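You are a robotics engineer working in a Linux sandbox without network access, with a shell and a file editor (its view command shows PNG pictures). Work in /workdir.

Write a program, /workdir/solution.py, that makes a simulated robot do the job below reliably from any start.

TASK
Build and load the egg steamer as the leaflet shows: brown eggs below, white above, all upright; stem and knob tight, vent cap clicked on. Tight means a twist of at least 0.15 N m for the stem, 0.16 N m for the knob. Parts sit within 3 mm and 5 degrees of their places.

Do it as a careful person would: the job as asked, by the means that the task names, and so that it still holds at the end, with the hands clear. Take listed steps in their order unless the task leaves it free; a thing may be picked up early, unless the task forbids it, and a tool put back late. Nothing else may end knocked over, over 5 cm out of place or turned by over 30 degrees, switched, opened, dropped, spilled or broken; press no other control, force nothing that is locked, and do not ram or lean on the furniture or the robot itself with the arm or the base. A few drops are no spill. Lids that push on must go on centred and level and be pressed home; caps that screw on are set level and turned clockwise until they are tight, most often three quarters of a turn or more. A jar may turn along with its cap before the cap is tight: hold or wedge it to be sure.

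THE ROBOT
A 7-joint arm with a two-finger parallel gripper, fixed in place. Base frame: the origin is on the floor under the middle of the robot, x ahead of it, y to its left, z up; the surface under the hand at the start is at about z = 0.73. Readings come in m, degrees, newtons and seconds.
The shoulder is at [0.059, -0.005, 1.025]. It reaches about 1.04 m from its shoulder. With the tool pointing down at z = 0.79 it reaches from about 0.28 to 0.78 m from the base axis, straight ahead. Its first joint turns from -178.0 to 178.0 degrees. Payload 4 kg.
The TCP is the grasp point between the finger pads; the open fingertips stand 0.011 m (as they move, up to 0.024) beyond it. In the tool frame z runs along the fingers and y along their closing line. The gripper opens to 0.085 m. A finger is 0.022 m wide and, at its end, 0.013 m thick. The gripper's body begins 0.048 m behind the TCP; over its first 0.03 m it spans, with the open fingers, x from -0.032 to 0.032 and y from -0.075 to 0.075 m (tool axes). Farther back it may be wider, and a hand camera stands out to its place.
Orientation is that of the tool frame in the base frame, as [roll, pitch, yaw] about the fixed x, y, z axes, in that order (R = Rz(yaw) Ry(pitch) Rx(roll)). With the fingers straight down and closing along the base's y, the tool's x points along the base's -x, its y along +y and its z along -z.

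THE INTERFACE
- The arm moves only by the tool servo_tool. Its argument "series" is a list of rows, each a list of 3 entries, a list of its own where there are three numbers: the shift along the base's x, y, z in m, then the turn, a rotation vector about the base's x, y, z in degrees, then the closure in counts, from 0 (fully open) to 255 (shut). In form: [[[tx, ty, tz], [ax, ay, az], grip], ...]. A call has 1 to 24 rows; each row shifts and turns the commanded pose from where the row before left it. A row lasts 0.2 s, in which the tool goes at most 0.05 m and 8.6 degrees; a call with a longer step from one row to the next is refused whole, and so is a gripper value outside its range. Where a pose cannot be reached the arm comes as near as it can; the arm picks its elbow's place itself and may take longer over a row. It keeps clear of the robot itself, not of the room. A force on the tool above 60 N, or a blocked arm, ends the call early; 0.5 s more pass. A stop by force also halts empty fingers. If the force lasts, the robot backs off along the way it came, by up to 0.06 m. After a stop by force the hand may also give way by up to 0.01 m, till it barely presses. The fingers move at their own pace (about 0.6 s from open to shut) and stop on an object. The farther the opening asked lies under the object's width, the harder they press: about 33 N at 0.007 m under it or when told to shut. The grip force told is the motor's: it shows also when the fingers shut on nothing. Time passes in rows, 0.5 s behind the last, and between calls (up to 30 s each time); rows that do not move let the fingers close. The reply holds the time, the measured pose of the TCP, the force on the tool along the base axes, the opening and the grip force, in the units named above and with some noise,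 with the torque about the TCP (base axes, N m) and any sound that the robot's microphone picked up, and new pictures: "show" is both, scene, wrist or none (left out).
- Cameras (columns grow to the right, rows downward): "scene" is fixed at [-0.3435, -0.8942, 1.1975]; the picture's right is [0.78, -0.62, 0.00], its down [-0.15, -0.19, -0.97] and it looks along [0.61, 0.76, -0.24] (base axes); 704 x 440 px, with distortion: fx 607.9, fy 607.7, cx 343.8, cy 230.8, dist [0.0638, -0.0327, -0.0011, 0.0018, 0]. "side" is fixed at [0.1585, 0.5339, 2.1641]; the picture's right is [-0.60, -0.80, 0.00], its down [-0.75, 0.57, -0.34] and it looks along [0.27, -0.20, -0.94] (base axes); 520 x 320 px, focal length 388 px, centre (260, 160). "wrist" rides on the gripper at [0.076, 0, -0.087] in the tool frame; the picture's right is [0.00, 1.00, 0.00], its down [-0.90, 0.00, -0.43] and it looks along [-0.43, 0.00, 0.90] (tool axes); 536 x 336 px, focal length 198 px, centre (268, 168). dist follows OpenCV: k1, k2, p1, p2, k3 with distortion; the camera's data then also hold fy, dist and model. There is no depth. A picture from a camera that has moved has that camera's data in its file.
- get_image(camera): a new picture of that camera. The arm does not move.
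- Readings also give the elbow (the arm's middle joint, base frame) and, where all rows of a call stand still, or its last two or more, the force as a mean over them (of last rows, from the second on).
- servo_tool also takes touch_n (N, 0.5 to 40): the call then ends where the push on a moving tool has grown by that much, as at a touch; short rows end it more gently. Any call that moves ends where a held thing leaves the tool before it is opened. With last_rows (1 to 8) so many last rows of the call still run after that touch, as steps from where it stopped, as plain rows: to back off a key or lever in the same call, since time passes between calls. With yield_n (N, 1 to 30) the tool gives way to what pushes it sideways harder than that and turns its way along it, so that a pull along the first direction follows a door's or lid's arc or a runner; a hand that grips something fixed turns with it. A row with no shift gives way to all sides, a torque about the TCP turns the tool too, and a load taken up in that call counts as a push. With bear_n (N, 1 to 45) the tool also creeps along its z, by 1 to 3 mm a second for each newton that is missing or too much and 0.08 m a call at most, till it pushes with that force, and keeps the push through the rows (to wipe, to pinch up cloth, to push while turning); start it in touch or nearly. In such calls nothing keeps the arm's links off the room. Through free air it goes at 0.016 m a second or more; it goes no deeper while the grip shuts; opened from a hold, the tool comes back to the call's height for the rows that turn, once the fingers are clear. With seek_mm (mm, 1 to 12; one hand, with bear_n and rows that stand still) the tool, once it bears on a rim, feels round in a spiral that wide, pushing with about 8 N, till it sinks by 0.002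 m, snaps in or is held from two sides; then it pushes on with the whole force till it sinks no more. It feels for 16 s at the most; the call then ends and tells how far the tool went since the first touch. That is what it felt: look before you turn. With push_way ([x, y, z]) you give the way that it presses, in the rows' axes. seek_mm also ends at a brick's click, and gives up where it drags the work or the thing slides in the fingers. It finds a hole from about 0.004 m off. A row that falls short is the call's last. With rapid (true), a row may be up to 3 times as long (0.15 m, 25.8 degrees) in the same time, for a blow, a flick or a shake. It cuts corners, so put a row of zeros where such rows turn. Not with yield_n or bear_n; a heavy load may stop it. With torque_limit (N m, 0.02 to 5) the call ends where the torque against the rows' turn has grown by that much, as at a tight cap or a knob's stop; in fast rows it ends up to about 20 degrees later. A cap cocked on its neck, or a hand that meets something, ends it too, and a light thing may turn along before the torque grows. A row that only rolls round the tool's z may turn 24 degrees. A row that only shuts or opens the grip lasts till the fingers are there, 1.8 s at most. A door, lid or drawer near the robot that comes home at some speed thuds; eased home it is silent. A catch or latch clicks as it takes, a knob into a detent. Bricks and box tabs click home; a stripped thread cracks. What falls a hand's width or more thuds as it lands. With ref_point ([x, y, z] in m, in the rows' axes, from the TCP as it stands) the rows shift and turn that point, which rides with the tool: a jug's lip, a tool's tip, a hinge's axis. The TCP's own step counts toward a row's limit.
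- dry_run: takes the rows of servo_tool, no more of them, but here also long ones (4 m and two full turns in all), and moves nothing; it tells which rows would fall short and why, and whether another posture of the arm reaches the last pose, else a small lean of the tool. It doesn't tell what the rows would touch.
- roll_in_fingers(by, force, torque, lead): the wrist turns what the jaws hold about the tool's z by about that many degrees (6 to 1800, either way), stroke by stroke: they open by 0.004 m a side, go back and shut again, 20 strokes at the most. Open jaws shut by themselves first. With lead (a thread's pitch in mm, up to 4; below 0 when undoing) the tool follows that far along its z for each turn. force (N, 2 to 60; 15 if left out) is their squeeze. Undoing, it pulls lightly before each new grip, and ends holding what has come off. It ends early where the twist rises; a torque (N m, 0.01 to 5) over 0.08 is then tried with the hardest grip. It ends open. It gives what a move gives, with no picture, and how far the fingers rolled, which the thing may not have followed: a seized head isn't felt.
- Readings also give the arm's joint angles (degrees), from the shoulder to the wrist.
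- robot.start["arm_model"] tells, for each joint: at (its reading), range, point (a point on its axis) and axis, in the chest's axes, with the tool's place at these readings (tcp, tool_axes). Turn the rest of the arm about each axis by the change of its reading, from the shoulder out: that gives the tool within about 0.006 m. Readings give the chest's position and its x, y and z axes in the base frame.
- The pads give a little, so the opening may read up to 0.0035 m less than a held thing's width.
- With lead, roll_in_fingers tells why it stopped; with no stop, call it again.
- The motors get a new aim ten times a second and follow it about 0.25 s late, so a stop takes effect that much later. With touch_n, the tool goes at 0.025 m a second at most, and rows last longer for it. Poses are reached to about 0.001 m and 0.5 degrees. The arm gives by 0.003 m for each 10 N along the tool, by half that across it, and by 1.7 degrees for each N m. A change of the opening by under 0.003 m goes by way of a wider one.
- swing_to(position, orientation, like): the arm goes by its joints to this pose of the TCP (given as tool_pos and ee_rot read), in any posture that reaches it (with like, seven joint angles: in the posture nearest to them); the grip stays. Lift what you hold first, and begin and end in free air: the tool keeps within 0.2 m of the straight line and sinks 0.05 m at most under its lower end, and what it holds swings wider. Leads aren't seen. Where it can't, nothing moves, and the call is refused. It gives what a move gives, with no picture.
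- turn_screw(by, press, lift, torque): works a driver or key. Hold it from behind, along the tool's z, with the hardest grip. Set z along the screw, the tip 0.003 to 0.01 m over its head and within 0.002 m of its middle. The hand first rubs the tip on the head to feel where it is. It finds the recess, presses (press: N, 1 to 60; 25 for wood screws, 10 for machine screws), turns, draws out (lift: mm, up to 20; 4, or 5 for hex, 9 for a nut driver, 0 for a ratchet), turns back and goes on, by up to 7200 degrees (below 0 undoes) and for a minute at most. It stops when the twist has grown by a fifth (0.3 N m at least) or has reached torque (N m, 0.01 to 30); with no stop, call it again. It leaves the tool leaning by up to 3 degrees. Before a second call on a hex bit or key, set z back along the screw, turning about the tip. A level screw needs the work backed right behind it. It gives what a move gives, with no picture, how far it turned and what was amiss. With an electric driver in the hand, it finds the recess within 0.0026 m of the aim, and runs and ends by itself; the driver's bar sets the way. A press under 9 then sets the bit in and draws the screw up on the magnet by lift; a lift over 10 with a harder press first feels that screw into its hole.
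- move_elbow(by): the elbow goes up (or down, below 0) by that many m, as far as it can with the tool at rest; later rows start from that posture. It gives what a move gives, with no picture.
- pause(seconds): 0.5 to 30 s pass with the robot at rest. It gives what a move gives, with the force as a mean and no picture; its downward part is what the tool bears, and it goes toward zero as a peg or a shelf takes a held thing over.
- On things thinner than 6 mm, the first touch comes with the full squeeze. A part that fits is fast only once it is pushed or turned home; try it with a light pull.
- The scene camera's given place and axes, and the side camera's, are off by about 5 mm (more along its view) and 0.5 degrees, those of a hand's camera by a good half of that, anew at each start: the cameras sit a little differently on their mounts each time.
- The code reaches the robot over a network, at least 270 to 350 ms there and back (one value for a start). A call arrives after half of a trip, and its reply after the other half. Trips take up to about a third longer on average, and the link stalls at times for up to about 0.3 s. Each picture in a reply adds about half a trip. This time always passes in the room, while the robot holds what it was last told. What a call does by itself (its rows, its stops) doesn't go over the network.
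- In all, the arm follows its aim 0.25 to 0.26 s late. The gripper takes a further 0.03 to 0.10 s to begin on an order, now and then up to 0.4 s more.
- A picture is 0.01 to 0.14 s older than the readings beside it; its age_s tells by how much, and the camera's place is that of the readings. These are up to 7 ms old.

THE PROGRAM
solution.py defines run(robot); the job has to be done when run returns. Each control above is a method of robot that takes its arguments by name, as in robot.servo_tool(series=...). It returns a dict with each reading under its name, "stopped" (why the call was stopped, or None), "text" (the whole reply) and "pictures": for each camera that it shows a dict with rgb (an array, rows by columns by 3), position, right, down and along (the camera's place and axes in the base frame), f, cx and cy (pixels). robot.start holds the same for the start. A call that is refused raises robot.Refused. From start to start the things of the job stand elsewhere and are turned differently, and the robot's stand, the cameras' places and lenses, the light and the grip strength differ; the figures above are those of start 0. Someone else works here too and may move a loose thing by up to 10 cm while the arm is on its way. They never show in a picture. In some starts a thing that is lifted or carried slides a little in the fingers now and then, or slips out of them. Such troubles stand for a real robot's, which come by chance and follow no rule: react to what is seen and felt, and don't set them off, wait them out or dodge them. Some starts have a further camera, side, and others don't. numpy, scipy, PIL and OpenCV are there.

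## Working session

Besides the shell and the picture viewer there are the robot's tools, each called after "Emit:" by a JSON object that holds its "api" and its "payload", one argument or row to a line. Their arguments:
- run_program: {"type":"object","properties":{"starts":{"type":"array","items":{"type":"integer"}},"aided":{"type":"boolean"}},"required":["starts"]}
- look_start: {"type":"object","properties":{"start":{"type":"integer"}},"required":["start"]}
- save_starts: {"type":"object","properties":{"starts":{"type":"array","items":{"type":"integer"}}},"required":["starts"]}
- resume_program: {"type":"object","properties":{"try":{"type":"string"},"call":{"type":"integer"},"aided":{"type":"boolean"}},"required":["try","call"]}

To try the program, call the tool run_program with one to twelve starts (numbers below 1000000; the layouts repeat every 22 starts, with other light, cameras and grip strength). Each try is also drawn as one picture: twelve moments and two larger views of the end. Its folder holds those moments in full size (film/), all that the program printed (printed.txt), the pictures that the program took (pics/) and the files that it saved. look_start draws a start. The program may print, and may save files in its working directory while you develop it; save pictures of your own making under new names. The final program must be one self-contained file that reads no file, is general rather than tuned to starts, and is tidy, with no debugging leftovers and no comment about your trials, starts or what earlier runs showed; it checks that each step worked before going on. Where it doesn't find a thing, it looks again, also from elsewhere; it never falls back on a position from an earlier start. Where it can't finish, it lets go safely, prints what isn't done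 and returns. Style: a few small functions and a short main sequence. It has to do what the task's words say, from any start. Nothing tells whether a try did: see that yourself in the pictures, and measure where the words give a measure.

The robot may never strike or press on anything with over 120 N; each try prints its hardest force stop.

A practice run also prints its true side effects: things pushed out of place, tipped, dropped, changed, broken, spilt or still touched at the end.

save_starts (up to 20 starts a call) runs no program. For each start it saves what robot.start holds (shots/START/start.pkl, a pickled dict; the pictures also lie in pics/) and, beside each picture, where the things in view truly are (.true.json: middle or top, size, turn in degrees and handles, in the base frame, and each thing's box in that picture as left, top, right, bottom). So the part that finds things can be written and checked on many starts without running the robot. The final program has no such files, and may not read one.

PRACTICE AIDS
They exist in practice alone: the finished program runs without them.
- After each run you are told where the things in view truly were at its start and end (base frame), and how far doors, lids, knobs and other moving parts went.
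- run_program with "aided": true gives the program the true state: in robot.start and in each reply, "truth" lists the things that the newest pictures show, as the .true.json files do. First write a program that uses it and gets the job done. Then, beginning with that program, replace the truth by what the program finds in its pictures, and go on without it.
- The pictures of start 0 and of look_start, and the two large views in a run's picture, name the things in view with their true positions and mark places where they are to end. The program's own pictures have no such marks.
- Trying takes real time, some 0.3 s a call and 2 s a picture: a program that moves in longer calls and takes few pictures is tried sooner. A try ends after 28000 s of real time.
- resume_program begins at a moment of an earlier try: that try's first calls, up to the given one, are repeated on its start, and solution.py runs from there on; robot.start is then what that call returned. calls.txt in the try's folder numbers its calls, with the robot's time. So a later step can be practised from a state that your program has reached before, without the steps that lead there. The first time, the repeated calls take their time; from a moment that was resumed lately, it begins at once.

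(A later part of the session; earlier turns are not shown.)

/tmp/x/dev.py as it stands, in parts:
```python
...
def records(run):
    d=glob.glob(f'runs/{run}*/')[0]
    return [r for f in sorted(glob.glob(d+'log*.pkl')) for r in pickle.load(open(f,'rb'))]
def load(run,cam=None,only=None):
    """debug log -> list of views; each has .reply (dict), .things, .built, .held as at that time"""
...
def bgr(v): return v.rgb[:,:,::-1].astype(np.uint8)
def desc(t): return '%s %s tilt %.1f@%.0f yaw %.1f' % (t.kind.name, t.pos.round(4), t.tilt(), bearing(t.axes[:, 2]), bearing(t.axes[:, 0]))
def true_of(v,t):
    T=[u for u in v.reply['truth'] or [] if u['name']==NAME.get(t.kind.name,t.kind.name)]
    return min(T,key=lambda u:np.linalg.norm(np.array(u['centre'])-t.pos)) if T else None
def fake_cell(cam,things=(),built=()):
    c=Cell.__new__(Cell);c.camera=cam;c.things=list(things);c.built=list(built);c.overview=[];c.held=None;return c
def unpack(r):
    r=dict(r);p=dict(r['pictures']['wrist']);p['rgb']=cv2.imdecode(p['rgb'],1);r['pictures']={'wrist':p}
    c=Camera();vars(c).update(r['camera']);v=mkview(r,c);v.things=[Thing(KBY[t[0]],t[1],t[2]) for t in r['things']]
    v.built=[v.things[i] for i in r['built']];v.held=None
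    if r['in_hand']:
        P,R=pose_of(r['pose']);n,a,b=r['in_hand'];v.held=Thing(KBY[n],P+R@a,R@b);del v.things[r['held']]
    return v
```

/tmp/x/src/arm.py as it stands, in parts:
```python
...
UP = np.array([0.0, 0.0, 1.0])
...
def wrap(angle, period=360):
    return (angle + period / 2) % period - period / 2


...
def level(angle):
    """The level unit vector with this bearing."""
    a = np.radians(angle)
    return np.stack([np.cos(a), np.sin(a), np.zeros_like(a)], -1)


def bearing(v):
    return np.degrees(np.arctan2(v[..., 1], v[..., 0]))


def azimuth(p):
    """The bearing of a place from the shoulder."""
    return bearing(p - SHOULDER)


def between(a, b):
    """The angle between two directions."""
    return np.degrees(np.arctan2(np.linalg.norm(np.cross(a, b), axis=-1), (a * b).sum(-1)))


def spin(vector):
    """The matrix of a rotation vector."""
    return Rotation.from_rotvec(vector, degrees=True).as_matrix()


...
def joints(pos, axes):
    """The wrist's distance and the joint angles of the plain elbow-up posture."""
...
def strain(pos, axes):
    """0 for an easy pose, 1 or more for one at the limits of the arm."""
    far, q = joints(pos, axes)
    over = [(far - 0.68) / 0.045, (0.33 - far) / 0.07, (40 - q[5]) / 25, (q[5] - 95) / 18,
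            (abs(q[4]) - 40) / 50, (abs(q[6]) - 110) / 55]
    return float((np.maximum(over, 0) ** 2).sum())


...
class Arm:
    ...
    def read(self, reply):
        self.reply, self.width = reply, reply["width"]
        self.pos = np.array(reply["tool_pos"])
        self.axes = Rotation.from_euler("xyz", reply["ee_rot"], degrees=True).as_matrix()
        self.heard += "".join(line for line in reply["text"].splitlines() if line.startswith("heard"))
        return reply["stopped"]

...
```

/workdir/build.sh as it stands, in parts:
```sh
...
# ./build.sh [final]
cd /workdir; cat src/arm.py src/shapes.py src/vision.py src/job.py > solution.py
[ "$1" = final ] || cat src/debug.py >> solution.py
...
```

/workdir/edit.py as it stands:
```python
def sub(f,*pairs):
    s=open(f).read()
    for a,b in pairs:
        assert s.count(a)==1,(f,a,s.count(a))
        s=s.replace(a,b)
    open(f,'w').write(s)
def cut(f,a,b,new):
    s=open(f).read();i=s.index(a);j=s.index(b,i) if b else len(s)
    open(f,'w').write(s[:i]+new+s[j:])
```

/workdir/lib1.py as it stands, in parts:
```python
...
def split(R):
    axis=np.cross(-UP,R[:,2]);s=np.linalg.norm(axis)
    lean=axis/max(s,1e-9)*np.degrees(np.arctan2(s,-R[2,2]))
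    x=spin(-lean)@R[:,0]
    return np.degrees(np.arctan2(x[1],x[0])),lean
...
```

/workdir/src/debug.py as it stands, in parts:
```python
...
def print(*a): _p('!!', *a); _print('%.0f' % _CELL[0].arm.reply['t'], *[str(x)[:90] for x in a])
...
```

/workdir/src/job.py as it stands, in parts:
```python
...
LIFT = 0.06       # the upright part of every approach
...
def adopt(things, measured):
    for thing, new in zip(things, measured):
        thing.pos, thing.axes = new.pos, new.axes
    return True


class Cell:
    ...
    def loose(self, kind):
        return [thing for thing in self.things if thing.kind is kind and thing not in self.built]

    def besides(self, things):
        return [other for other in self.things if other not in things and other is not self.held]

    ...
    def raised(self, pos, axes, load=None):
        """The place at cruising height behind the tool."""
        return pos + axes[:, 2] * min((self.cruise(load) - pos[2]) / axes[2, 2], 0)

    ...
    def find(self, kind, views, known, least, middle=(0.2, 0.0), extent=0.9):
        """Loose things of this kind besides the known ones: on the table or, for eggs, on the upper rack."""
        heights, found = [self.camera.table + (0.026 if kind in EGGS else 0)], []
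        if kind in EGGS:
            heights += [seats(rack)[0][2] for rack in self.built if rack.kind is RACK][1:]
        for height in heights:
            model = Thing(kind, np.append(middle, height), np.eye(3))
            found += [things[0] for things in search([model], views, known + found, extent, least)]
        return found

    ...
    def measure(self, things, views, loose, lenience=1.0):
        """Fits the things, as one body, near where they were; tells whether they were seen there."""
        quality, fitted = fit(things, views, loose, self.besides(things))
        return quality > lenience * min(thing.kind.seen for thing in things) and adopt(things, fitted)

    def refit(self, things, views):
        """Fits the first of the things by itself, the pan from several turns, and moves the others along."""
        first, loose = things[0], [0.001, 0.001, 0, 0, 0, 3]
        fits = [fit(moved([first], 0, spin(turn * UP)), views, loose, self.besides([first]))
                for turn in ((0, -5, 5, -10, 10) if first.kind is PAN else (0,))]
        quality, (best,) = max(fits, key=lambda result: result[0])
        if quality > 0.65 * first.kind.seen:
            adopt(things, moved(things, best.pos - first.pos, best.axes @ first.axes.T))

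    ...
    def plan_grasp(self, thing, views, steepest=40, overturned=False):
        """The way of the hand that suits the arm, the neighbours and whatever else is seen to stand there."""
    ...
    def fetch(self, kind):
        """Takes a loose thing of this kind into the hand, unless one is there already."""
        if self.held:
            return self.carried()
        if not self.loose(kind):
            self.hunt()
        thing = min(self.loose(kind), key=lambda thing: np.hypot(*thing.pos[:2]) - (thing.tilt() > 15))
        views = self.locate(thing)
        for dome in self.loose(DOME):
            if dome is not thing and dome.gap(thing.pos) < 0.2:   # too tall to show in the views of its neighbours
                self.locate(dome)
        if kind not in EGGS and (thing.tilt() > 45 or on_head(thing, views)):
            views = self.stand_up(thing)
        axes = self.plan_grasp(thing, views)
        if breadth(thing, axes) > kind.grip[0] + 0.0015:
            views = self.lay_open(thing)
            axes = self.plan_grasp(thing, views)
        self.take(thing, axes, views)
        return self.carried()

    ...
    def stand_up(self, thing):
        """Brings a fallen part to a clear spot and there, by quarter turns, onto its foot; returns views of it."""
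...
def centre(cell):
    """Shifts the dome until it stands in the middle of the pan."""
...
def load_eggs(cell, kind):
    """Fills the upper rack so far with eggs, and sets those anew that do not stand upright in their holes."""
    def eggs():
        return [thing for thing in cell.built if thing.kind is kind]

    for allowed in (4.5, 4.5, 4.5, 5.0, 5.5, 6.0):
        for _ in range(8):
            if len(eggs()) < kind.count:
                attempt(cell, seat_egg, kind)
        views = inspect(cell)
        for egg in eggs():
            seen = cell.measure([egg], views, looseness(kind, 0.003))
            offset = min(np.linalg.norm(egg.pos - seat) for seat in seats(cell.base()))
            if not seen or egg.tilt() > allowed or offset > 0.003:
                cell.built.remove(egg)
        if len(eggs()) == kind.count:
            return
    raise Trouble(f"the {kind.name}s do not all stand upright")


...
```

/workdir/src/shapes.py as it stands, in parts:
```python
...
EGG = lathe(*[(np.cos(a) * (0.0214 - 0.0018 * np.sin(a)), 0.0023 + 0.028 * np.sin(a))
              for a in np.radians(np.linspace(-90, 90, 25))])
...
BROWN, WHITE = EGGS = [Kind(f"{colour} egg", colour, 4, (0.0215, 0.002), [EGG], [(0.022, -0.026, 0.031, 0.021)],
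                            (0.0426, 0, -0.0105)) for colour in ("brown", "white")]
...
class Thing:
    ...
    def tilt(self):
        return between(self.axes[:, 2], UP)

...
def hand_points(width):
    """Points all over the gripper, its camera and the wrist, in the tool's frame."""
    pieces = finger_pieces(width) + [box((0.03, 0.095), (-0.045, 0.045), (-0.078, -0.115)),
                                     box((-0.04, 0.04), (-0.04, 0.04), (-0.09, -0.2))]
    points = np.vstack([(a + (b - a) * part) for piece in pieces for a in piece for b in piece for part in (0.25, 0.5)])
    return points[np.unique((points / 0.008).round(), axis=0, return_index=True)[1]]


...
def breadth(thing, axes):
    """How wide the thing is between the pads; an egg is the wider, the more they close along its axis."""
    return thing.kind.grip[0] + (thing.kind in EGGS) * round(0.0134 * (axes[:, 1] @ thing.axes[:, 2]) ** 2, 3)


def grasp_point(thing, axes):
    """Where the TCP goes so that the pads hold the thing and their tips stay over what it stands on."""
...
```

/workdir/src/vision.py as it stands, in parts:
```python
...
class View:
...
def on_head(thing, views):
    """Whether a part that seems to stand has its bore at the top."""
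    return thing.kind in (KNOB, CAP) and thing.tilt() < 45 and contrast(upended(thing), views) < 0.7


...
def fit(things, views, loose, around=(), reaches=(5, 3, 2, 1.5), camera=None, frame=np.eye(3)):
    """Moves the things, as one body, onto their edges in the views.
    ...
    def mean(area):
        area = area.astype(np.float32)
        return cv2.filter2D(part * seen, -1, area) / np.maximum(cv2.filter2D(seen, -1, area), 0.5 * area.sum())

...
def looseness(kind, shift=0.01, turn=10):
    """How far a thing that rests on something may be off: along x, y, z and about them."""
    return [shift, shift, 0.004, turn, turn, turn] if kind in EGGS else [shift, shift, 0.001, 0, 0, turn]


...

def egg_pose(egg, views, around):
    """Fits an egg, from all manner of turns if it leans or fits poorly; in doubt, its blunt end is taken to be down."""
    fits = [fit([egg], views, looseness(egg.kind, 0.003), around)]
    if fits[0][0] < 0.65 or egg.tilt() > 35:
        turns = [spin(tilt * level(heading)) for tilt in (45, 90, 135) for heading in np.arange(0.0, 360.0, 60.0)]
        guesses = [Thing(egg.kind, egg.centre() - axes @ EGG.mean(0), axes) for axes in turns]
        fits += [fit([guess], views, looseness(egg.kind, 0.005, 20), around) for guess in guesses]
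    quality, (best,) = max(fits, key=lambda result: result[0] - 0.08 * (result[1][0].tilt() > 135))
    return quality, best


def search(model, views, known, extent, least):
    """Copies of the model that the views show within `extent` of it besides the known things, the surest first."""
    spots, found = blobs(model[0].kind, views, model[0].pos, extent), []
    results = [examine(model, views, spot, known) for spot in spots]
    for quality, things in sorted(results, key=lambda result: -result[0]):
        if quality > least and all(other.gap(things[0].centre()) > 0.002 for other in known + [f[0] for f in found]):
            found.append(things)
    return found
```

```bash
cd /workdir && cat > e_tmp.py <<'E'
from edit import *
cut('src/vision.py','def egg_pose','def search(model','''def egg_pose(egg, views, around):
    """Fits an egg, from all manner of turns if it leans or fits poorly; in doubt, its blunt end is taken to be down."""
    quality, (egg,) = fit([egg], views, looseness(egg.kind, 0.003), around)
    if quality > 0.65 and egg.tilt() < 20:
        return quality, egg
    turns = [spin(tilt * level(heading)) for tilt in (45, 90, 135) for heading in np.arange(0.0, 360.0, 60.0)]
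    guesses = [Thing(egg.kind, egg.centre() - axes @ EGG.mean(0), axes) for axes in turns]
    fits = [fit([guess], views, looseness(egg.kind, 0.005, 20), around) for guess in guesses]
    fits = [(quality, egg)] + [(other - 0.03 - 0.06 * (pose.tilt() > 135), pose) for other, (pose,) in fits]
    return max(fits, key=lambda result: result[0])


''')
sub('src/job.py',
('''    def refit(self, things, views):''','''    def measure_egg(self, egg, views):
        quality, fitted = egg_pose(egg, views, self.besides([egg]))
        return quality > egg.kind.seen and adopt([egg], [fitted])

    def refit(self, things, views):'''),
('''        if kind not in EGGS and (thing.tilt() > 45 or on_head(thing, views)):
            views = self.stand_up(thing)
        axes = self.plan_grasp(thing, views)
''','''        if kind in EGGS:
            self.measure_egg(thing, views)
        elif thing.tilt() > 45 or on_head(thing, views):
            views = self.stand_up(thing)
        axes = self.plan_grasp(thing, views, 60 if kind in EGGS and np.hypot(*thing.pos[:2]) > 0.93 else 40)
'''),
('seen = cell.measure([egg], views, looseness(kind, 0.003))','seen = cell.measure_egg(egg, views)'))
E
python3 e_tmp.py; cat > t67.py <<'E'
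# the final check of the eggs: old against new
from dev import *
import re
N=M=0
for d in sorted(glob.glob('runs/043_*')+glob.glob('runs/037_*'))[int(sys.argv[1])::2]:
    L=open(d+'/trace.txt').read().split('\n');pics=[];cases=[]
    for l in L:
        if '> inspect' in l: pics=[]
        m=re.search(r' pic (\d+)',l)
        if m: pics.append(int(m[1]))
        m=re.search(r'fit load_eggs (\d)v 1t q (\S+) (\w+ egg) \[([^\]]*)\] tilt ([\d.]+)@(\S+) yaw \S+ TRUE (\[.*\]) yaw (\S+) tilt (\S+)',l)
        if m: cases.append((pics[-4:],np.array(m[4].split(),float),float(m[2]),float(m[5]),float(m[9])))
    R=[r for f in sorted(glob.glob(d+'/log*.pkl')) for r in pickle.load(open(f,'rb'))]
    for pics,pos,q0,t0,tt in cases:
        V=[unpack(R[i]) for i in pics];T=V[-1].things;e=min(T,key=lambda t:np.linalg.norm(t.pos-pos))
        q,t=egg_pose(e,V,[x for x in T if x is not e]);N+=1
        if q0<.65 or abs(t.tilt()-t0)>1: print(d[5:],e.kind.name,'old q%.2f t%.1f  new q%.2f t%.1f true %d'%(q0,t0,q,t.tilt(),tt),flush=True)
print(N)
E
python3 t67.py 0 > o0.txt & python3 t67.py 1 > o1.txt; wait; cat o0.txt o1.txt
cat > t68.py <<'E'
from dev import *
R=records('043_start0');H=[unpack(r) for r in R if r['tag']=='hunt'][-5:];V=[unpack(r) for r in R[-2:]];v=V[-1]
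c=fake_cell(v.camera,v.things,v.built);c.overview=H;c.bumps=[];e=c.loose(BROWN)[0];print(desc(e))
for st in (40,50,60):
    try:
        ax=c.plan_grasp(e,V,st);p=grasp_point(e,ax);print(st,wrap(bearing(ax[:,0])-azimuth(e.pos)),between(ax[:,2],-UP),breadth(e,ax),p,strain(p,ax),joints(p,ax),joints(c.raised(p+LIFT*UP,ax,e),ax),(p+hand_points(.06)@ax.T)[:,2].min())
    except Trouble as t: print(st,t)
for b in [b for b in v.built if b.kind is BROWN]:
    pics=[r for r in R if r['tag']=='locate' and 790<r['t']<905][:2];W=[unpack(r) for r in pics]
    print(desc(b),true_of(W[0],b)['tilt'],fit([b],W,looseness(BROWN,.003),[t for t in v.things if t is not b])[0],[(round(q,2),desc(t)) for q,t in [egg_pose(b,W,[t for t in v.things if t is not b])]])
cv2.imwrite('v/m.png',np.hstack([bgr(x) for x in V]))
E
python3 t68.py
```

```text
037_start139 white egg old q0.53 t1.4  new q0.53 t1.3 true 0
037_start149 white egg old q0.59 t0.6  new q0.60 t1.0 true 1
64
037_start142 white egg old q0.64 t1.7  new q0.64 t1.8 true 1
037_start146 white egg old q0.63 t1.5  new q0.63 t1.7 true 2
037_start148 white egg old q0.59 t0.5  new q0.60 t0.5 true 0
59
brown egg [0.9451 0.3547 0.7512] tilt 95.0@129 yaw 38.5
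40 there is no room to take the brown egg
50 -13.049955937968832 50.00000000000001 0.0526 [0.933  0.3528 0.7615] 0.9913166646430924 (np.float64(0.7158054466356583), array([ 26.3662,  84.15  ,   0.    ,  25.8432, -33.1408,  25.0372, -42.1176])) (np.float64(0.5781524687233284), array([ 31.2432,  45.1964,   0.    ,  77.0153, -60.3632,  19.6734, -73.7383])) 0.7409813363051332
60 -13.049955937968832 50.00000000000001 0.0526 [0.933  0.3528 0.7615] 0.9913166646430924 (np.float64(0.7158054466356583), array([ 26.3662,  84.15  ,   0.    ,  25.8432, -33.1408,  25.0372, -42.1176])) (np.float64(0.5781524687233284), array([ 31.2432,  45.1964,   0.    ,  77.0153, -60.3632,  19.6734, -73.7383])) 0.7409813363051332
brown egg [0.477  0.1263 0.768 ] tilt 0.4@-142 yaw 30.3 100 0.5328792174386728 [(np.float64(0.78), 'brown egg [0.4758 0.1285 0.7688] tilt 103.8@-72 yaw 97.8')]
brown egg [0.4745 0.0494 0.7646] tilt 0.1@32 yaw 180.0 38 0.2784780744778205 [(np.float64(0.3), 'brown egg [0.4681 0.0496 0.7685] tilt 82.4@-17 yaw 57.2')]
brown egg [0.5531 0.1239 0.7649] tilt 0.2@-154 yaw -59.8 38 0.23210522301019354 [(np.float64(0.23), 'brown egg [0.5526 0.1232 0.768 ] tilt 8.4@-122 yaw -59.5')]
```

View /workdir/v/m.png

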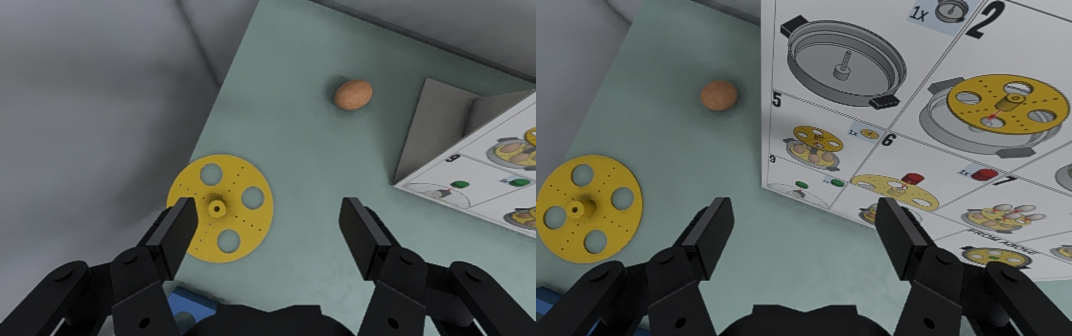

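```bash
cd /workdir && cp -r src src_v12 && cat build.sh && ./build.sh final && wc -l solution.py && awk 'length>120' solution.py | head && python3 -m pyflakes solution.py 2>&1 | head
```

```text
#!/bin/bash
# ./build.sh [final]
cd /workdir; cat src/arm.py src/shapes.py src/vision.py src/job.py > solution.py
[ "$1" = final ] || cat src/debug.py >> solution.py
python3 -c "import solution" && wc -l solution.py
1307 solution.py
1307 solution.py
python3.13: No module named pyflakes
```

```bash
cd /workdir && cat src/arm.py src/shapes.py
```

```text
"""Builds and loads the egg steamer, guided by the hand camera and by touch.

The steps of the leaflet are listed in STEPS, at the end. Lengths are in m, angles in degrees, forces in N.
"""
from contextlib import suppress
from copy import copy
from dataclasses import dataclass
from functools import lru_cache

import cv2
import numpy as np
from scipy.spatial.transform import Rotation

UP = np.array([0.0, 0.0, 1.0])
SHOULDER = np.array([0.06, 0.0, 1.025])
UPPER_ARM, FOREARM, HAND = 0.42, 0.314, 0.3095
CAMERA = np.array([0.076, 0.0, -0.087])   # in the tool's frame


class Trouble(Exception):
    """A step did not work."""


class Defeat(Exception):
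    """A step has failed too often."""


def wrap(angle, period=360):
    return (angle + period / 2) % period - period / 2


def unit(v):
    return v / np.maximum(np.linalg.norm(v, axis=-1, keepdims=True), 1e-12)


def level(angle):
    """The level unit vector with this bearing."""
    a = np.radians(angle)
    return np.stack([np.cos(a), np.sin(a), np.zeros_like(a)], -1)


def bearing(v):
    return np.degrees(np.arctan2(v[..., 1], v[..., 0]))


def azimuth(p):
    """The bearing of a place from the shoulder."""
    return bearing(p - SHOULDER)


def between(a, b):
    """The angle between two directions."""
    return np.degrees(np.arctan2(np.linalg.norm(np.cross(a, b), axis=-1), (a * b).sum(-1)))


def spin(vector):
    """The matrix of a rotation vector."""
    return Rotation.from_rotvec(vector, degrees=True).as_matrix()


def turn_of(axes):
    """The rotation vector of a matrix."""
    return Rotation.from_matrix(axes).as_rotvec(degrees=True)


def turn_onto(a, b):
    """The shortest rotation vector that takes one direction onto another."""
    return unit(np.cross(a, b)) * between(a, b)


def hand_axes(heading, tilt=0.0, toward=None):
    """Fingers down with the camera toward `heading`, then tilted to point toward `toward`."""
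    toward = heading if toward is None else toward
    return spin(tilt * level(toward - 90.0)) @ spin(heading * UP) @ np.diag([1.0, -1.0, -1.0])


# ---------------------------------------------------------------- the arm

def joints(pos, axes):
    """The wrist's distance and the joint angles of the plain elbow-up posture."""
    wrist = pos - HAND * axes[:, 2] - SHOULDER
    far = np.linalg.norm(wrist)
    span = np.clip(far, 0.15, UPPER_ARM + FOREARM - 1e-6)
    rise = np.degrees(np.arccos((UPPER_ARM**2 + span**2 - FOREARM**2) / (2 * UPPER_ARM * span)))
    shoulder = between(wrist, UP) - rise
    elbow = np.degrees(np.arccos((span**2 - UPPER_ARM**2 - FOREARM**2) / (2 * UPPER_ARM * FOREARM)))
    hinge = level(bearing(wrist) + 90.0)
    forearm = spin((shoulder + elbow) * hinge) @ UP
    bend = unit(np.cross(forearm, axes[:, 2]))
    roll = np.degrees(np.arctan2(np.cross(hinge, bend) @ forearm, hinge @ bend))
    twist = np.degrees(np.arctan2(bend @ axes[:, 0], -bend @ axes[:, 1]))
    return far, np.array([bearing(wrist), shoulder, 0.0, elbow, roll, between(forearm, axes[:, 2]), twist])


def strain(pos, axes):
    """0 for an easy pose, 1 or more for one at the limits of the arm."""
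    far, q = joints(pos, axes)
    over = [(far - 0.68) / 0.045, (0.33 - far) / 0.07, (40 - q[5]) / 25, (q[5] - 95) / 18,
            (abs(q[4]) - 40) / 50, (abs(q[6]) - 110) / 55]
    return float((np.maximum(over, 0) ** 2).sum())


def route(start, end):
    """Poses that ease from one pose to another round the robot, never through the wrist's stop."""
    ends = []
    for pos, axes in (start, end):
        own = spin(-azimuth(pos) * UP) @ axes
        lean = turn_onto(-UP, own[:, 2])
        ends.append([np.hypot(*(pos - SHOULDER)[:2]), azimuth(pos), pos[2], bearing(spin(-lean) @ own[:, 0]), *lean])
    a, b = np.array(ends)
    length = np.linalg.norm((b - a)[:3] * [1, np.radians(max(a[0], b[0])), 1])
    turn = abs(b[1] - a[1] + b[3] - a[3]) + np.linalg.norm((b - a)[4:]) + abs(b[1] - a[1]) * 0.6
    count = int(max(length / 0.03, turn / 5.3)) + 1
    share = np.linspace(0, 1, count + 1)[1:, None]
    return [(c[0] * level(c[1]) + [*SHOULDER[:2], c[2]], spin(c[1] * UP) @ spin(c[4:]) @ hand_axes(c[3]))
            for c in a + (b - a) * share**2 * (3 - 2 * share)]


class Arm:
    """Checked moves of the tool, and its latest readings."""

    def __init__(self, robot):
        self.robot, self.grip, self.heard = robot, 0, ""
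        self.read(robot.start)

    def read(self, reply):
        self.reply, self.width = reply, reply["width"]
        self.pos = np.array(reply["tool_pos"])
        self.axes = Rotation.from_euler("xyz", reply["ee_rot"], degrees=True).as_matrix()
        self.heard += "".join(line for line in reply["text"].splitlines() if line.startswith("heard"))
        return reply["stopped"]

    def follow(self, poses, **options):
        """Runs through the poses; returns why the arm stopped early, if it did."""
        steps = [[(p - q).tolist(), turn_of(a @ b.T).tolist(), self.grip]
                 for (p, a), (q, b) in zip(poses, [(self.pos, self.axes)] + poses)]
        for first in range(0, len(steps), 24):
            stopped = self.read(self.robot.servo_tool(series=steps[first:first + 24], **options))
            if stopped:
                return stopped

    def move(self, poses):
        if self.follow(poses):
            raise Trouble(f"the arm was stopped ({self.reply['stopped']})")

    def stay(self, rows, **options):
        self.follow([(self.pos, self.axes)] * rows, **options)

    def go(self, pos, axes=None, within=0.006):
        axes = self.axes if axes is None else axes
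        for _ in range(3):
            self.move(route((self.pos, self.axes), (pos, axes)))
            if np.linalg.norm(self.pos - pos) < within and np.linalg.norm(turn_of(self.axes @ axes.T)) < 2:
                return
        raise Trouble("the arm did not reach a pose")

    def astray(self, pos):
        """Whether the arm has fallen short of this place or wound itself out of the plain posture."""
        return abs(self.reply["joint angles"][2]) > 40 or np.linalg.norm(self.pos - pos) > 0.03

    def swing(self, pos, axes):
        self.read(self.robot.swing_to(position=pos.tolist(), like=joints(pos, axes)[1].tolist(),
                                      orientation=Rotation.from_matrix(axes).as_euler("xyz", degrees=True).tolist()))

    def fingers(self, width):
        self.grip = int(np.clip((0.0853 - width) / 0.000334, 0, 255))
        self.stay(1)

    def settle(self, target, point=np.zeros(3)):
        """Brings a point that rides with the tool closely onto the target."""
        for gain, within in zip((1.0, 0.8) + (0.6,) * 6, np.linspace(0.0004, 0.0008, 8)):
            miss = target - self.pos - self.axes @ point
            if np.linalg.norm(miss * [1, 1, 0.4]) < within:
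                return
            self.move(route((self.pos, self.axes), (self.pos + gain * miss, self.axes)))

    def feel(self, pos, touch, step=0.004):
        """Goes straight toward `pos`; tells whether a touch ended that."""
        count = int(np.linalg.norm(pos - self.pos) / step) + 1
        return bool(self.follow([(p, self.axes) for p in np.linspace(self.pos, pos, count + 1)[1:]], touch_n=touch))

    def force(self):
        """The mean upward force on the tool at rest."""
        self.stay(8)
        return self.reply["mean force"][2]


# ---------------------------------------------------------------- the parts and the hand

def lathe(*profile, at=(0, 0, 0)):
    """Points on a round body, from the (radius, height) pairs of its profile."""
    ring = level(np.arange(0, 360, 7.5))
    return np.vstack([radius * ring + height * UP + at for radius, height in profile])


def box(xs, ys, zs):
    return np.array([[x, y, z] for x in xs for y in ys for z in zs])


@dataclass(eq=False)
class Kind:
    """A kind of part. Heights are over its foot; an egg's are over its widest ring."""
    name: str
    colour: str
    count: int
    patch: tuple        # radius and height of the patch of that colour
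    bodies: list        # the convex pieces whose outline is seen
    bulk: list          # what the hand must keep clear of: radius, bottom, top, rounding
    grip: tuple = ()    # width, height of the grasp, lowest height of the fingertips
    holes: list = ()
    extras: list = ()   # pieces that hide things but whose outline is not sought
    period: int = 0     # the turn after which it looks the same, if it isn't round
    mark: float = 0.001  # the height of a dark spot on its axis: a bore or a stud
    seen: float = 0.5   # the least share of its outline that must fit for it to count as seen


HOLES = [0.054 * level(angle) + 0.003 * UP for angle in (45.0, 135.0, 225.0, 315.0)]
EGG = lathe(*[(np.cos(a) * (0.0214 - 0.0018 * np.sin(a)), 0.0023 + 0.028 * np.sin(a))
              for a in np.radians(np.linspace(-90, 90, 25))])
HANDLES = [box((side * 0.098, side * 0.1215), (-0.0244, 0.0244), (0.021, 0.026)) for side in (1, -1)]
PAN = Kind("pan", "steel", 1, (0.1, 0.03), [lathe((0.08, 0), (0.0999, 0.0342))] + HANDLES,
           [(0.012, 0, 0.054, 0)], period=180, seen=0.33)
RACK = Kind("rack", "yellow", 2, (0.084, 0.003), [lathe((0.084, 0.003))], [(0.013, 0, 0.022, 0)],
            (0.026, 0.015, 0.005), [lathe((0.0184, 0), at=hole) for hole in HOLES], period=90)
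STEM = Kind("stem", "black", 1, (0.011, 0.022), [lathe((0.0105, 0.001), (0.0105, 0.045))],
            [(0.011, 0, 0.045, 0), (0.004, 0, 0.078, 0)], (0.022, 0.031, 0.008),
            extras=[lathe((0.003, 0.045), (0.003, 0.078))], mark=0.06)
KNOB = Kind("knob", "red", 1, (0.014, 0.011), [lathe((0.0137, 0.001), (0.0137, 0.0195))],
            [(0.014, 0, 0.021, 0)], (0.028, 0.013, 0.004))
CAP = Kind("vent cap", "green", 1, (0.015, 0.008), [lathe((0.0151, 0.001), (0.0151, 0.0135))],
           [(0.015, 0, 0.015, 0)], (0.03, 0.01, 0.003))
DOME = Kind("dome", "black", 1, (0.015, 0.142), [lathe((0.0156, 0.13), (0.0156, 0.152))],
            [(0.093, -0.1, 0.13, 0.04), (0.016, 0, 0.16, 0)], (0.0314, 0.144, 0.132),
            extras=[lathe((0.093, 0), (0.093, 0.09), (0.06, 0.125), (0.0156, 0.152))])
BROWN, WHITE = EGGS = [Kind(f"{colour} egg", colour, 4, (0.0215, 0.002), [EGG], [(0.022, -0.026, 0.031, 0.021)],
                            (0.0426, 0, -0.0105)) for colour in ("brown", "white")]
STACK = Kind("a rack's plate with all under it", "yellow", 0, (), [], [(0.084, -0.09, 0.003, 0)])
LARGE, SMALL = (RACK, PAN, DOME), (STEM, KNOB, CAP, BROWN, WHITE)


@dataclass(eq=False)
class Thing:
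    kind: Kind
    pos: np.ndarray
    axes: np.ndarray

    def place(self, points):
        return self.pos + points @ self.axes.T

    def centre(self):
        return self.place(self.kind.bodies[0].mean(0))

    def tilt(self):
        return between(self.axes[:, 2], UP)

    def gap(self, points):
        """How far the points are from this thing."""
        own = (points - self.pos) @ self.axes
        out, height = np.hypot(own[..., 0], own[..., 1]), own[..., 2]
        gaps = [np.hypot(np.maximum(out - radius + rounding, 0),
                         np.maximum(abs(height - (top + bottom) / 2) - (top - bottom) / 2 + rounding, 0)) - rounding
                for radius, bottom, top, rounding in self.kind.bulk]
        if self.kind is PAN:
            gaps.append(np.hypot(np.maximum(abs(out - 0.097) - 0.003, 0), np.maximum(height - 0.035, 0)))
            gaps.append(np.linalg.norm(np.maximum(abs(abs(own) - [0.11, 0, 0]) - [0.012, 0.025, 0.028], 0), axis=-1))
        return np.min(gaps, 0)


def moved(things, shift, turn):
    """Copies of the things, turned as one body about the first one's origin and shifted."""
    pivot = things[0].pos
    return [Thing(thing.kind, pivot + shift + turn @ (thing.pos - pivot), turn @ thing.axes) for thing in things]


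def upended(thing):
    """The thing with its ends swapped."""
    return Thing(thing.kind, 2 * thing.centre() - thing.pos, thing.axes * [1, -1, -1])


def believed(thing, axis, error):
    """The measured thing, turned toward the axis it should have where it is off by less than the camera's `error`."""
    turn = turn_onto(thing.axes[:, 2], axis)
    back = spin(turn * max(1 - (np.linalg.norm(turn) / error) ** 2, 0))
    return Thing(thing.kind, thing.centre() + back @ (thing.pos - thing.centre()), back @ thing.axes)


def fingertip(width):
    """How far the fingertips stand beyond the TCP at this opening."""
    return np.sqrt(0.057**2 - (width / 2 - 0.0052) ** 2) - 0.0325


def finger_pieces(width):
    """The fingers and the palm as convex pieces in the tool's frame."""
    tip, half = fingertip(width), width / 2
    pieces = [box((-0.032, 0.032), (-0.045, 0.045), (-0.057, -0.078))]
    for side in (1, -1):
        pad = box((-0.011, 0.011), (side * half, side * (half + 0.013)), (tip, tip - 0.038))
        knuckle = box((-0.014, 0.014), (side * half, side * (half + 0.03)), (tip - 0.047,))
        root = box((-0.02, 0.02), (side * 0.01, side * (0.06 + width / 5.5)), (-0.06,))
        pieces += [pad, np.vstack([pad[1::2], knuckle, root])]
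    return pieces


@lru_cache(None)
def hand_points(width):
    """Points all over the gripper, its camera and the wrist, in the tool's frame."""
    pieces = finger_pieces(width) + [box((0.03, 0.095), (-0.045, 0.045), (-0.078, -0.115)),
                                     box((-0.04, 0.04), (-0.04, 0.04), (-0.09, -0.2))]
    points = np.vstack([(a + (b - a) * part) for piece in pieces for a in piece for b in piece for part in (0.25, 0.5)])
    return points[np.unique((points / 0.008).round(), axis=0, return_index=True)[1]]


def footprint(width):
    """Points over and closely round the fingertips, in the tool's frame."""
    out = width / 2 + np.linspace(0, 0.017, 5)
    return box(np.linspace(-0.015, 0.015, 7), np.append(out, -out), (fingertip(width),))


def breadth(thing, axes):
    """How wide the thing is between the pads; an egg is the wider, the more they close along its axis."""
    return thing.kind.grip[0] + (thing.kind in EGGS) * round(0.0134 * (axes[:, 1] @ thing.axes[:, 2]) ** 2, 3)


def grasp_point(thing, axes):
    """Where the TCP goes so that the pads hold the thing and their tips stay over what it stands on."""
    width, (_, height, floor) = breadth(thing, axes), thing.kind.grip
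    if thing.tilt() > 45 and thing.kind not in EGGS:
        floor = height - width / 2 + 0.002
    slant = np.radians(min(max(between(axes[:, 2], -UP), between(axes[:, 2], -thing.axes[:, 2])), 40))
    depth = min(0.015, (height - floor - 0.011 * np.sin(slant)) / np.cos(slant))
    onward = 0.013 * (depth < 0.003) * axes[:, 2] * [1, 1, 0]   # a low thing is held by the pads' lowest corners
    return thing.place(height * UP) - axes[:, 2] * (fingertip(width) - depth) + onward
```

```bash
cd /workdir && cat src/vision.py
```

```text
# ---------------------------------------------------------------- seeing

class Camera:
    """What is learnt about the hand camera and the table during the job."""

    def __init__(self):
        self.shift, self.turn = np.zeros(3), np.zeros(3)
        self.table, self.table_colour = 0.73, np.ones(3, np.float32)


class View:
    """One picture of the hand camera."""

    def __init__(self, picture, camera, hidden=()):
        self.camera, self.rgb = camera, picture["rgb"].astype(np.float32)
        self.pos = np.array(picture["position"])
        self.axes = Rotation.from_matrix(np.array([picture[k] for k in ("right", "down", "along")]).T).as_matrix()
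        self.focal, self.centre = picture["f"], np.array([picture["cx"], picture["cy"]]) - 0.5
        self.clear = self.cover(hidden)
        self.sort_colours()

    def project(self, points):
        own = ((points - self.pos) @ self.axes - self.camera.shift) @ spin(self.camera.turn)
        return self.centre + self.focal * own[..., :2] / np.maximum(own[..., 2:], 0.005)

    def cover(self, pieces):
        """1 where the picture is clear of these convex pieces, else 0."""
        clear = np.ones(self.rgb.shape[:2], np.uint8)
        for points in pieces:
            cv2.fillConvexPoly(clear, cv2.convexHull(self.project(points).round().astype(np.int32)), 0)
        return cv2.erode(clear, np.ones((7, 7), np.uint8)).astype(np.float32)

    def past(self, things):
        """This view without what the things hide."""
        view = copy(self)
        view.clear = self.clear * self.cover([thing.place(piece) for thing in things
                                              for piece in [thing.kind.bodies[0], *thing.kind.extras]])
        return view

    def in_front(self, thing, things):
        """Those of the things that may hide a part of this one: the higher ones, and nearer ones as high."""
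        def before(there, here):
            nearer = np.linalg.norm(there - self.pos) < np.linalg.norm(here - self.pos)
            return np.linalg.norm(there - here) < 0.2 and there[2] - here[2] > (-0.008 if nearer else 0.008)

        return [other for other in things if other.kind is not PAN and before(other.centre(), thing.centre())]

    def shows(self, thing):
        """Whether enough of the thing is in the picture and clear of the hand."""
        return sample(self.clear, self.project(thing.place(thing.kind.bodies[0]))).mean() > 0.4

    def sort_colours(self):
        """Makes a mask for each colour, judged against the table's."""
        red, green, blue = cv2.split((cv2.GaussianBlur(self.rgb, (0, 0), 0.7) + 4) / (self.camera.table_colour + 4))
        warm, cold = np.log(red / green), np.log(blue / green)
        table = (abs(warm + 0.01) < 0.06) & (abs(cold + 0.02) < 0.08) & (green > 0.36)
        light = green / (np.median(green[table]) if table.sum() > 3000 else 1.0)
        grey = (np.hypot(warm - 0.11, cold - 0.07) < 0.11) & (warm + 0.5 * cold > 0.075) | (self.rgb.min(2) > 225)
        flat = table | (cold < -0.65)   # the table and the racks
        colours = dict(
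            flat=flat,
            low=flat | (cold > 0.25) & (warm < -0.15) & (warm > -0.6),   # those and the egg holder
            steel=grey,
            white=grey * np.where(light > 0.9, 1.0, 0.5),
            black=(light < 0.33) & (cold < 0.3) | grey & (light < 0.6),
            yellow=(cold < -0.35) & (warm > 0.1) & (warm < 0.3 - 0.15 * cold),
            brown=(cold < -0.06) & (cold > -0.75) & (warm > 0.3 - 0.15 * cold) & (warm < 0.6),
            red=(warm > 0.35) & (cold > -0.05) | (warm > 0.6),
            green=(warm < -0.15) & (cold < -0.1))
        self.colours = {name: mask.astype(np.float16) for name, mask in colours.items()}


def sample(image, pixels):
    """The image's values at an array of pixel places; 0 outside it."""
    grid = pixels.astype(np.float32).reshape(len(pixels), -1, 2)
    values = cv2.remap(image.astype(np.float32, copy=False), grid, None, cv2.INTER_LINEAR)
    return values.reshape(pixels.shape[:-1] + image.shape[2:])


def share(views, colour, points):
    """For each point: the share of the views in which it has this colour, and how many views show it."""
    seen = hits = 0.0
    for view in views:
        pixels = view.project(points)
        clear = sample(view.clear, pixels)
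        seen, hits = seen + clear, hits + clear * sample(view.colours[colour], pixels)
    return hits / np.maximum(seen, 1e-3), seen


def blocked(views, colour, points):
    """The share of the points that are in view but never seen against this colour."""
    part, seen = share(views, colour, points)
    return np.mean((seen > 0.9) & (part * seen < 0.9))


def contrast(thing, views):
    """The brightness of the thing's mark over that of its surroundings, in the view where that is least."""
    rings = [thing.place(lathe((radius, thing.kind.mark))) for radius in (0.0015, 0.011)]
    light = np.array([[np.median(sample(view.rgb, view.project(ring)).sum(1)) + 1 for view in views] for ring in rings])
    return (light[0] / light[1]).min()


def on_head(thing, views):
    """Whether a part that seems to stand has its bore at the top."""
    return thing.kind in (KNOB, CAP) and thing.tilt() < 45 and contrast(upended(thing), views) < 0.7


def outline(view, thing):
    """Points of the thing's own frame along its outline in this view, with the outward normals in the picture."""
    points, normals = [], []
    for piece, sign in [(p, 1) for p in thing.kind.bodies] + [(p, -1) for p in thing.kind.holes]:
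        pixels = view.project(thing.place(piece))
        hull = cv2.convexHull(pixels.astype(np.float32), returnPoints=False)[:, 0]
        hull = np.append(hull, hull[0])
        sides = np.diff(pixels[hull], axis=0)
        ends = np.append(0, np.cumsum(np.linalg.norm(sides, axis=1)))
        marks = np.linspace(0, ends[-1], int(np.clip(ends[-1] / 2, 16, 150)), endpoint=False)
        points.append(np.stack([np.interp(marks, ends, piece[hull, k]) for k in range(3)], 1))
        normals.append(sign * unit(sides[np.searchsorted(ends, marks, "right") - 1, ::-1] * [1, -1]))
    return np.vstack(points), np.vstack(normals)


def find_edges(view, thing, reach):
    """Looks across the thing's outline for the edge of its colour, up to `reach` pixels either way."""
    points, normals = outline(view, thing)
    pixels = view.project(thing.place(points))
    steps = np.arange(-reach - 2.5, reach + 2.6, 0.5)
    lines = pixels[:, None] + normals[:, None] * steps[:, None]
    shown = (sample(view.clear, lines)[:, 3:-3].min(1) > 0.99) & (thing.place(points)[:, 2] > thing.pos[2] - 0.012)
    rgb = sample(view.rgb, lines)
    own = sample(view.colours[thing.kind.colour], lines)
    if thing.kind is PAN:
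        own = np.maximum(own, sample(view.colours["black"], lines))
    jump = np.linalg.norm(rgb[:, 6:-2] - rgb[:, 2:-6], axis=2)
    inside, outside = np.maximum(own[:, :-8], own[:, 2:-6]), own[:, 8:]
    peaks = (jump[:, 1:-1] > jump[:, :-2]) & (jump[:, 1:-1] >= jump[:, 2:])
    score = peaks * (np.sqrt(jump) * (0.2 + inside) * (1.05 - outside))[:, 1:-1]
    rows, best = np.arange(len(score)), score.argmax(1)
    a, b, c = (jump[rows, best + k] for k in range(3))
    offset = steps[best + 5] + 0.25 * (a - c) / np.minimum(a - 2 * b + c, -1e-6)
    found = shown & (score[rows, best] > 1.5) & (b > 9)
    return points[found], normals[found], (pixels + normals * offset[:, None])[found], shown.sum()


def fit(things, views, loose, around=(), reaches=(5, 3, 2, 1.5), camera=None, frame=np.eye(3)):
    """Moves the things, as one body, onto their edges in the views.

    Returns the share of their visible outline that then lies on an edge, and the moved things.
    `loose` tells how far they may be off: along the frame's x, y, z in m and about them in degrees.
    The things `around` may hide them. With `camera`, the camera's mount is fitted too.
    """
    spread = np.append(loose, [0.003] * 3 + [0.4] * 3 if camera else [])
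    state, mount = np.zeros(len(spread)), camera and (camera.shift, camera.turn)
    sights = [(view.past(view.in_front(thing, [*things, *around])), index)
              for view in views for index, thing in enumerate(things)]

    def changed(state):
        change = state * spread
        if camera:
            camera.shift, camera.turn = mount[0] + change[6:9], mount[1] + change[9:]
        return moved(things, frame @ change[:3], spin(frame @ change[3:6]))

    def misses(state):
        now = changed(state)
        return np.concatenate([((view.project(now[index].place(points)) - pixels) * normals).sum(1)
                               for (view, index), (points, normals, pixels, _) in zip(sights, edges)])

    for reach in reaches:
        edges = [find_edges(view, changed(state)[index], reach) for view, index in sights]
        slopes = np.stack([misses(state + step) - misses(state - step) for step in 0.01 * np.eye(len(state))], 1) / 0.02
        for _ in range(4):
            miss = misses(state)
            weighted = slopes.T / (1 + (miss / (0.25 * reach)) ** 2) / 0.8**2
            state = state - np.linalg.solve(weighted @ slopes + np.eye(len(state)), weighted @ miss + state)
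    return np.exp(-(misses(state) / 0.7) ** 2).sum() / max(sum(edge[3] for edge in edges), 20), changed(state)


def blobs(kind, views, middle, extent):
    """Places within `extent` of `middle`, and as high, where the views agree on the patch of such a thing."""
    cell, (radius, height) = 0.004, kind.patch
    steps = np.arange(-extent, extent, cell)
    grid = np.stack(np.meshgrid(middle[0] + steps, middle[1] + steps, middle[2]), -1)[:, :, 0]
    part, seen = share(views, kind.colour, grid + height * UP)
    part, seen = part.astype(np.float32), (seen > 0.9).astype(np.float32)
    size = int((radius + 0.024) / cell)
    apart = np.hypot(*np.mgrid[-size:size + 1, -size:size + 1]) * cell

    def mean(area):
        area = area.astype(np.float32)
        return cv2.filter2D(part * seen, -1, area) / np.maximum(cv2.filter2D(seen, -1, area), 0.5 * area.sum())

    score = mean(apart < max(0.7 * radius, radius - 0.005)) - mean(abs(apart - radius - 0.016) < 0.006)
    peaks = (score > 0.25) & (score >= cv2.dilate(score, (apart < radius + 0.01).astype(np.uint8)))
    return grid[peaks][np.argsort(-score[peaks])][:40 if kind.colour == "black" else kind.count + 6]


def looseness(kind, shift=0.01, turn=10):
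    """How far a thing that rests on something may be off: along x, y, z and about them."""
    return [shift, shift, 0.004, turn, turn, turn] if kind in EGGS else [shift, shift, 0.001, 0, 0, turn]


def lying(kind, spot, heading):
    """A thing that has fallen over where it stood."""
    axes, body = spin(90 * level(heading)), kind.bodies[0]
    height = kind.grip[0] / 2 + min(body[:, 2].min(), 0)
    return Thing(kind, spot + height * UP - axes @ body.mean(0), axes)


def examine(model, views, spot, around):
    """How well the things of the model explain the views when the first one is at `spot`, and those things."""
    kind, period = model[0].kind, max(thing.kind.period for thing in model)
    guesses = [moved(model, spot - model[0].pos, spin(turn * UP)) for turn in np.arange(0.0, period or 1, 15)]
    views = [view for view in views if view.shows(guesses[0][0])]
    views = sorted(views, key=lambda view: np.linalg.norm(view.pos - spot))[:5]
    if len(views) < 2 or np.hypot(*spot[:2]) > 1.05:
        return 0.0, None
    fits = [fit(guess, views, looseness(kind), around) for guess in guesses]
    if kind in SMALL and len(model) == 1 and (fits[0][0] < 0.75 or fits[0][1][0].tilt() > 12):
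        fits += [fit([lying(kind, spot, heading)], views, looseness(kind, turn=20), around)
                 for heading in np.arange(0.0, 360.0, 60.0)]
    return max(fits, key=lambda result: result[0])


def egg_pose(egg, views, around):
    """Fits an egg, from all manner of turns if it leans or fits poorly; in doubt, its blunt end is taken to be down."""
    quality, (egg,) = fit([egg], views, looseness(egg.kind, 0.003), around)
    if quality > 0.65 and egg.tilt() < 20:
        return quality, egg
    turns = [spin(tilt * level(heading)) for tilt in (45, 90, 135) for heading in np.arange(0.0, 360.0, 60.0)]
    guesses = [Thing(egg.kind, egg.centre() - axes @ EGG.mean(0), axes) for axes in turns]
    fits = [fit([guess], views, looseness(egg.kind, 0.005, 20), around) for guess in guesses]
    fits = [(quality, egg)] + [(other - 0.03 - 0.06 * (pose.tilt() > 135), pose) for other, (pose,) in fits]
    return max(fits, key=lambda result: result[0])


def search(model, views, known, extent, least):
    """Copies of the model that the views show within `extent` of it besides the known things, the surest first."""
    spots, found = blobs(model[0].kind, views, model[0].pos, extent), []
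    results = [examine(model, views, spot, known) for spot in spots]
    for quality, things in sorted(results, key=lambda result: -result[0]):
        if quality > least and all(other.gap(things[0].centre()) > 0.002 for other in known + [f[0] for f in found]):
            found.append(things)
    return found
```

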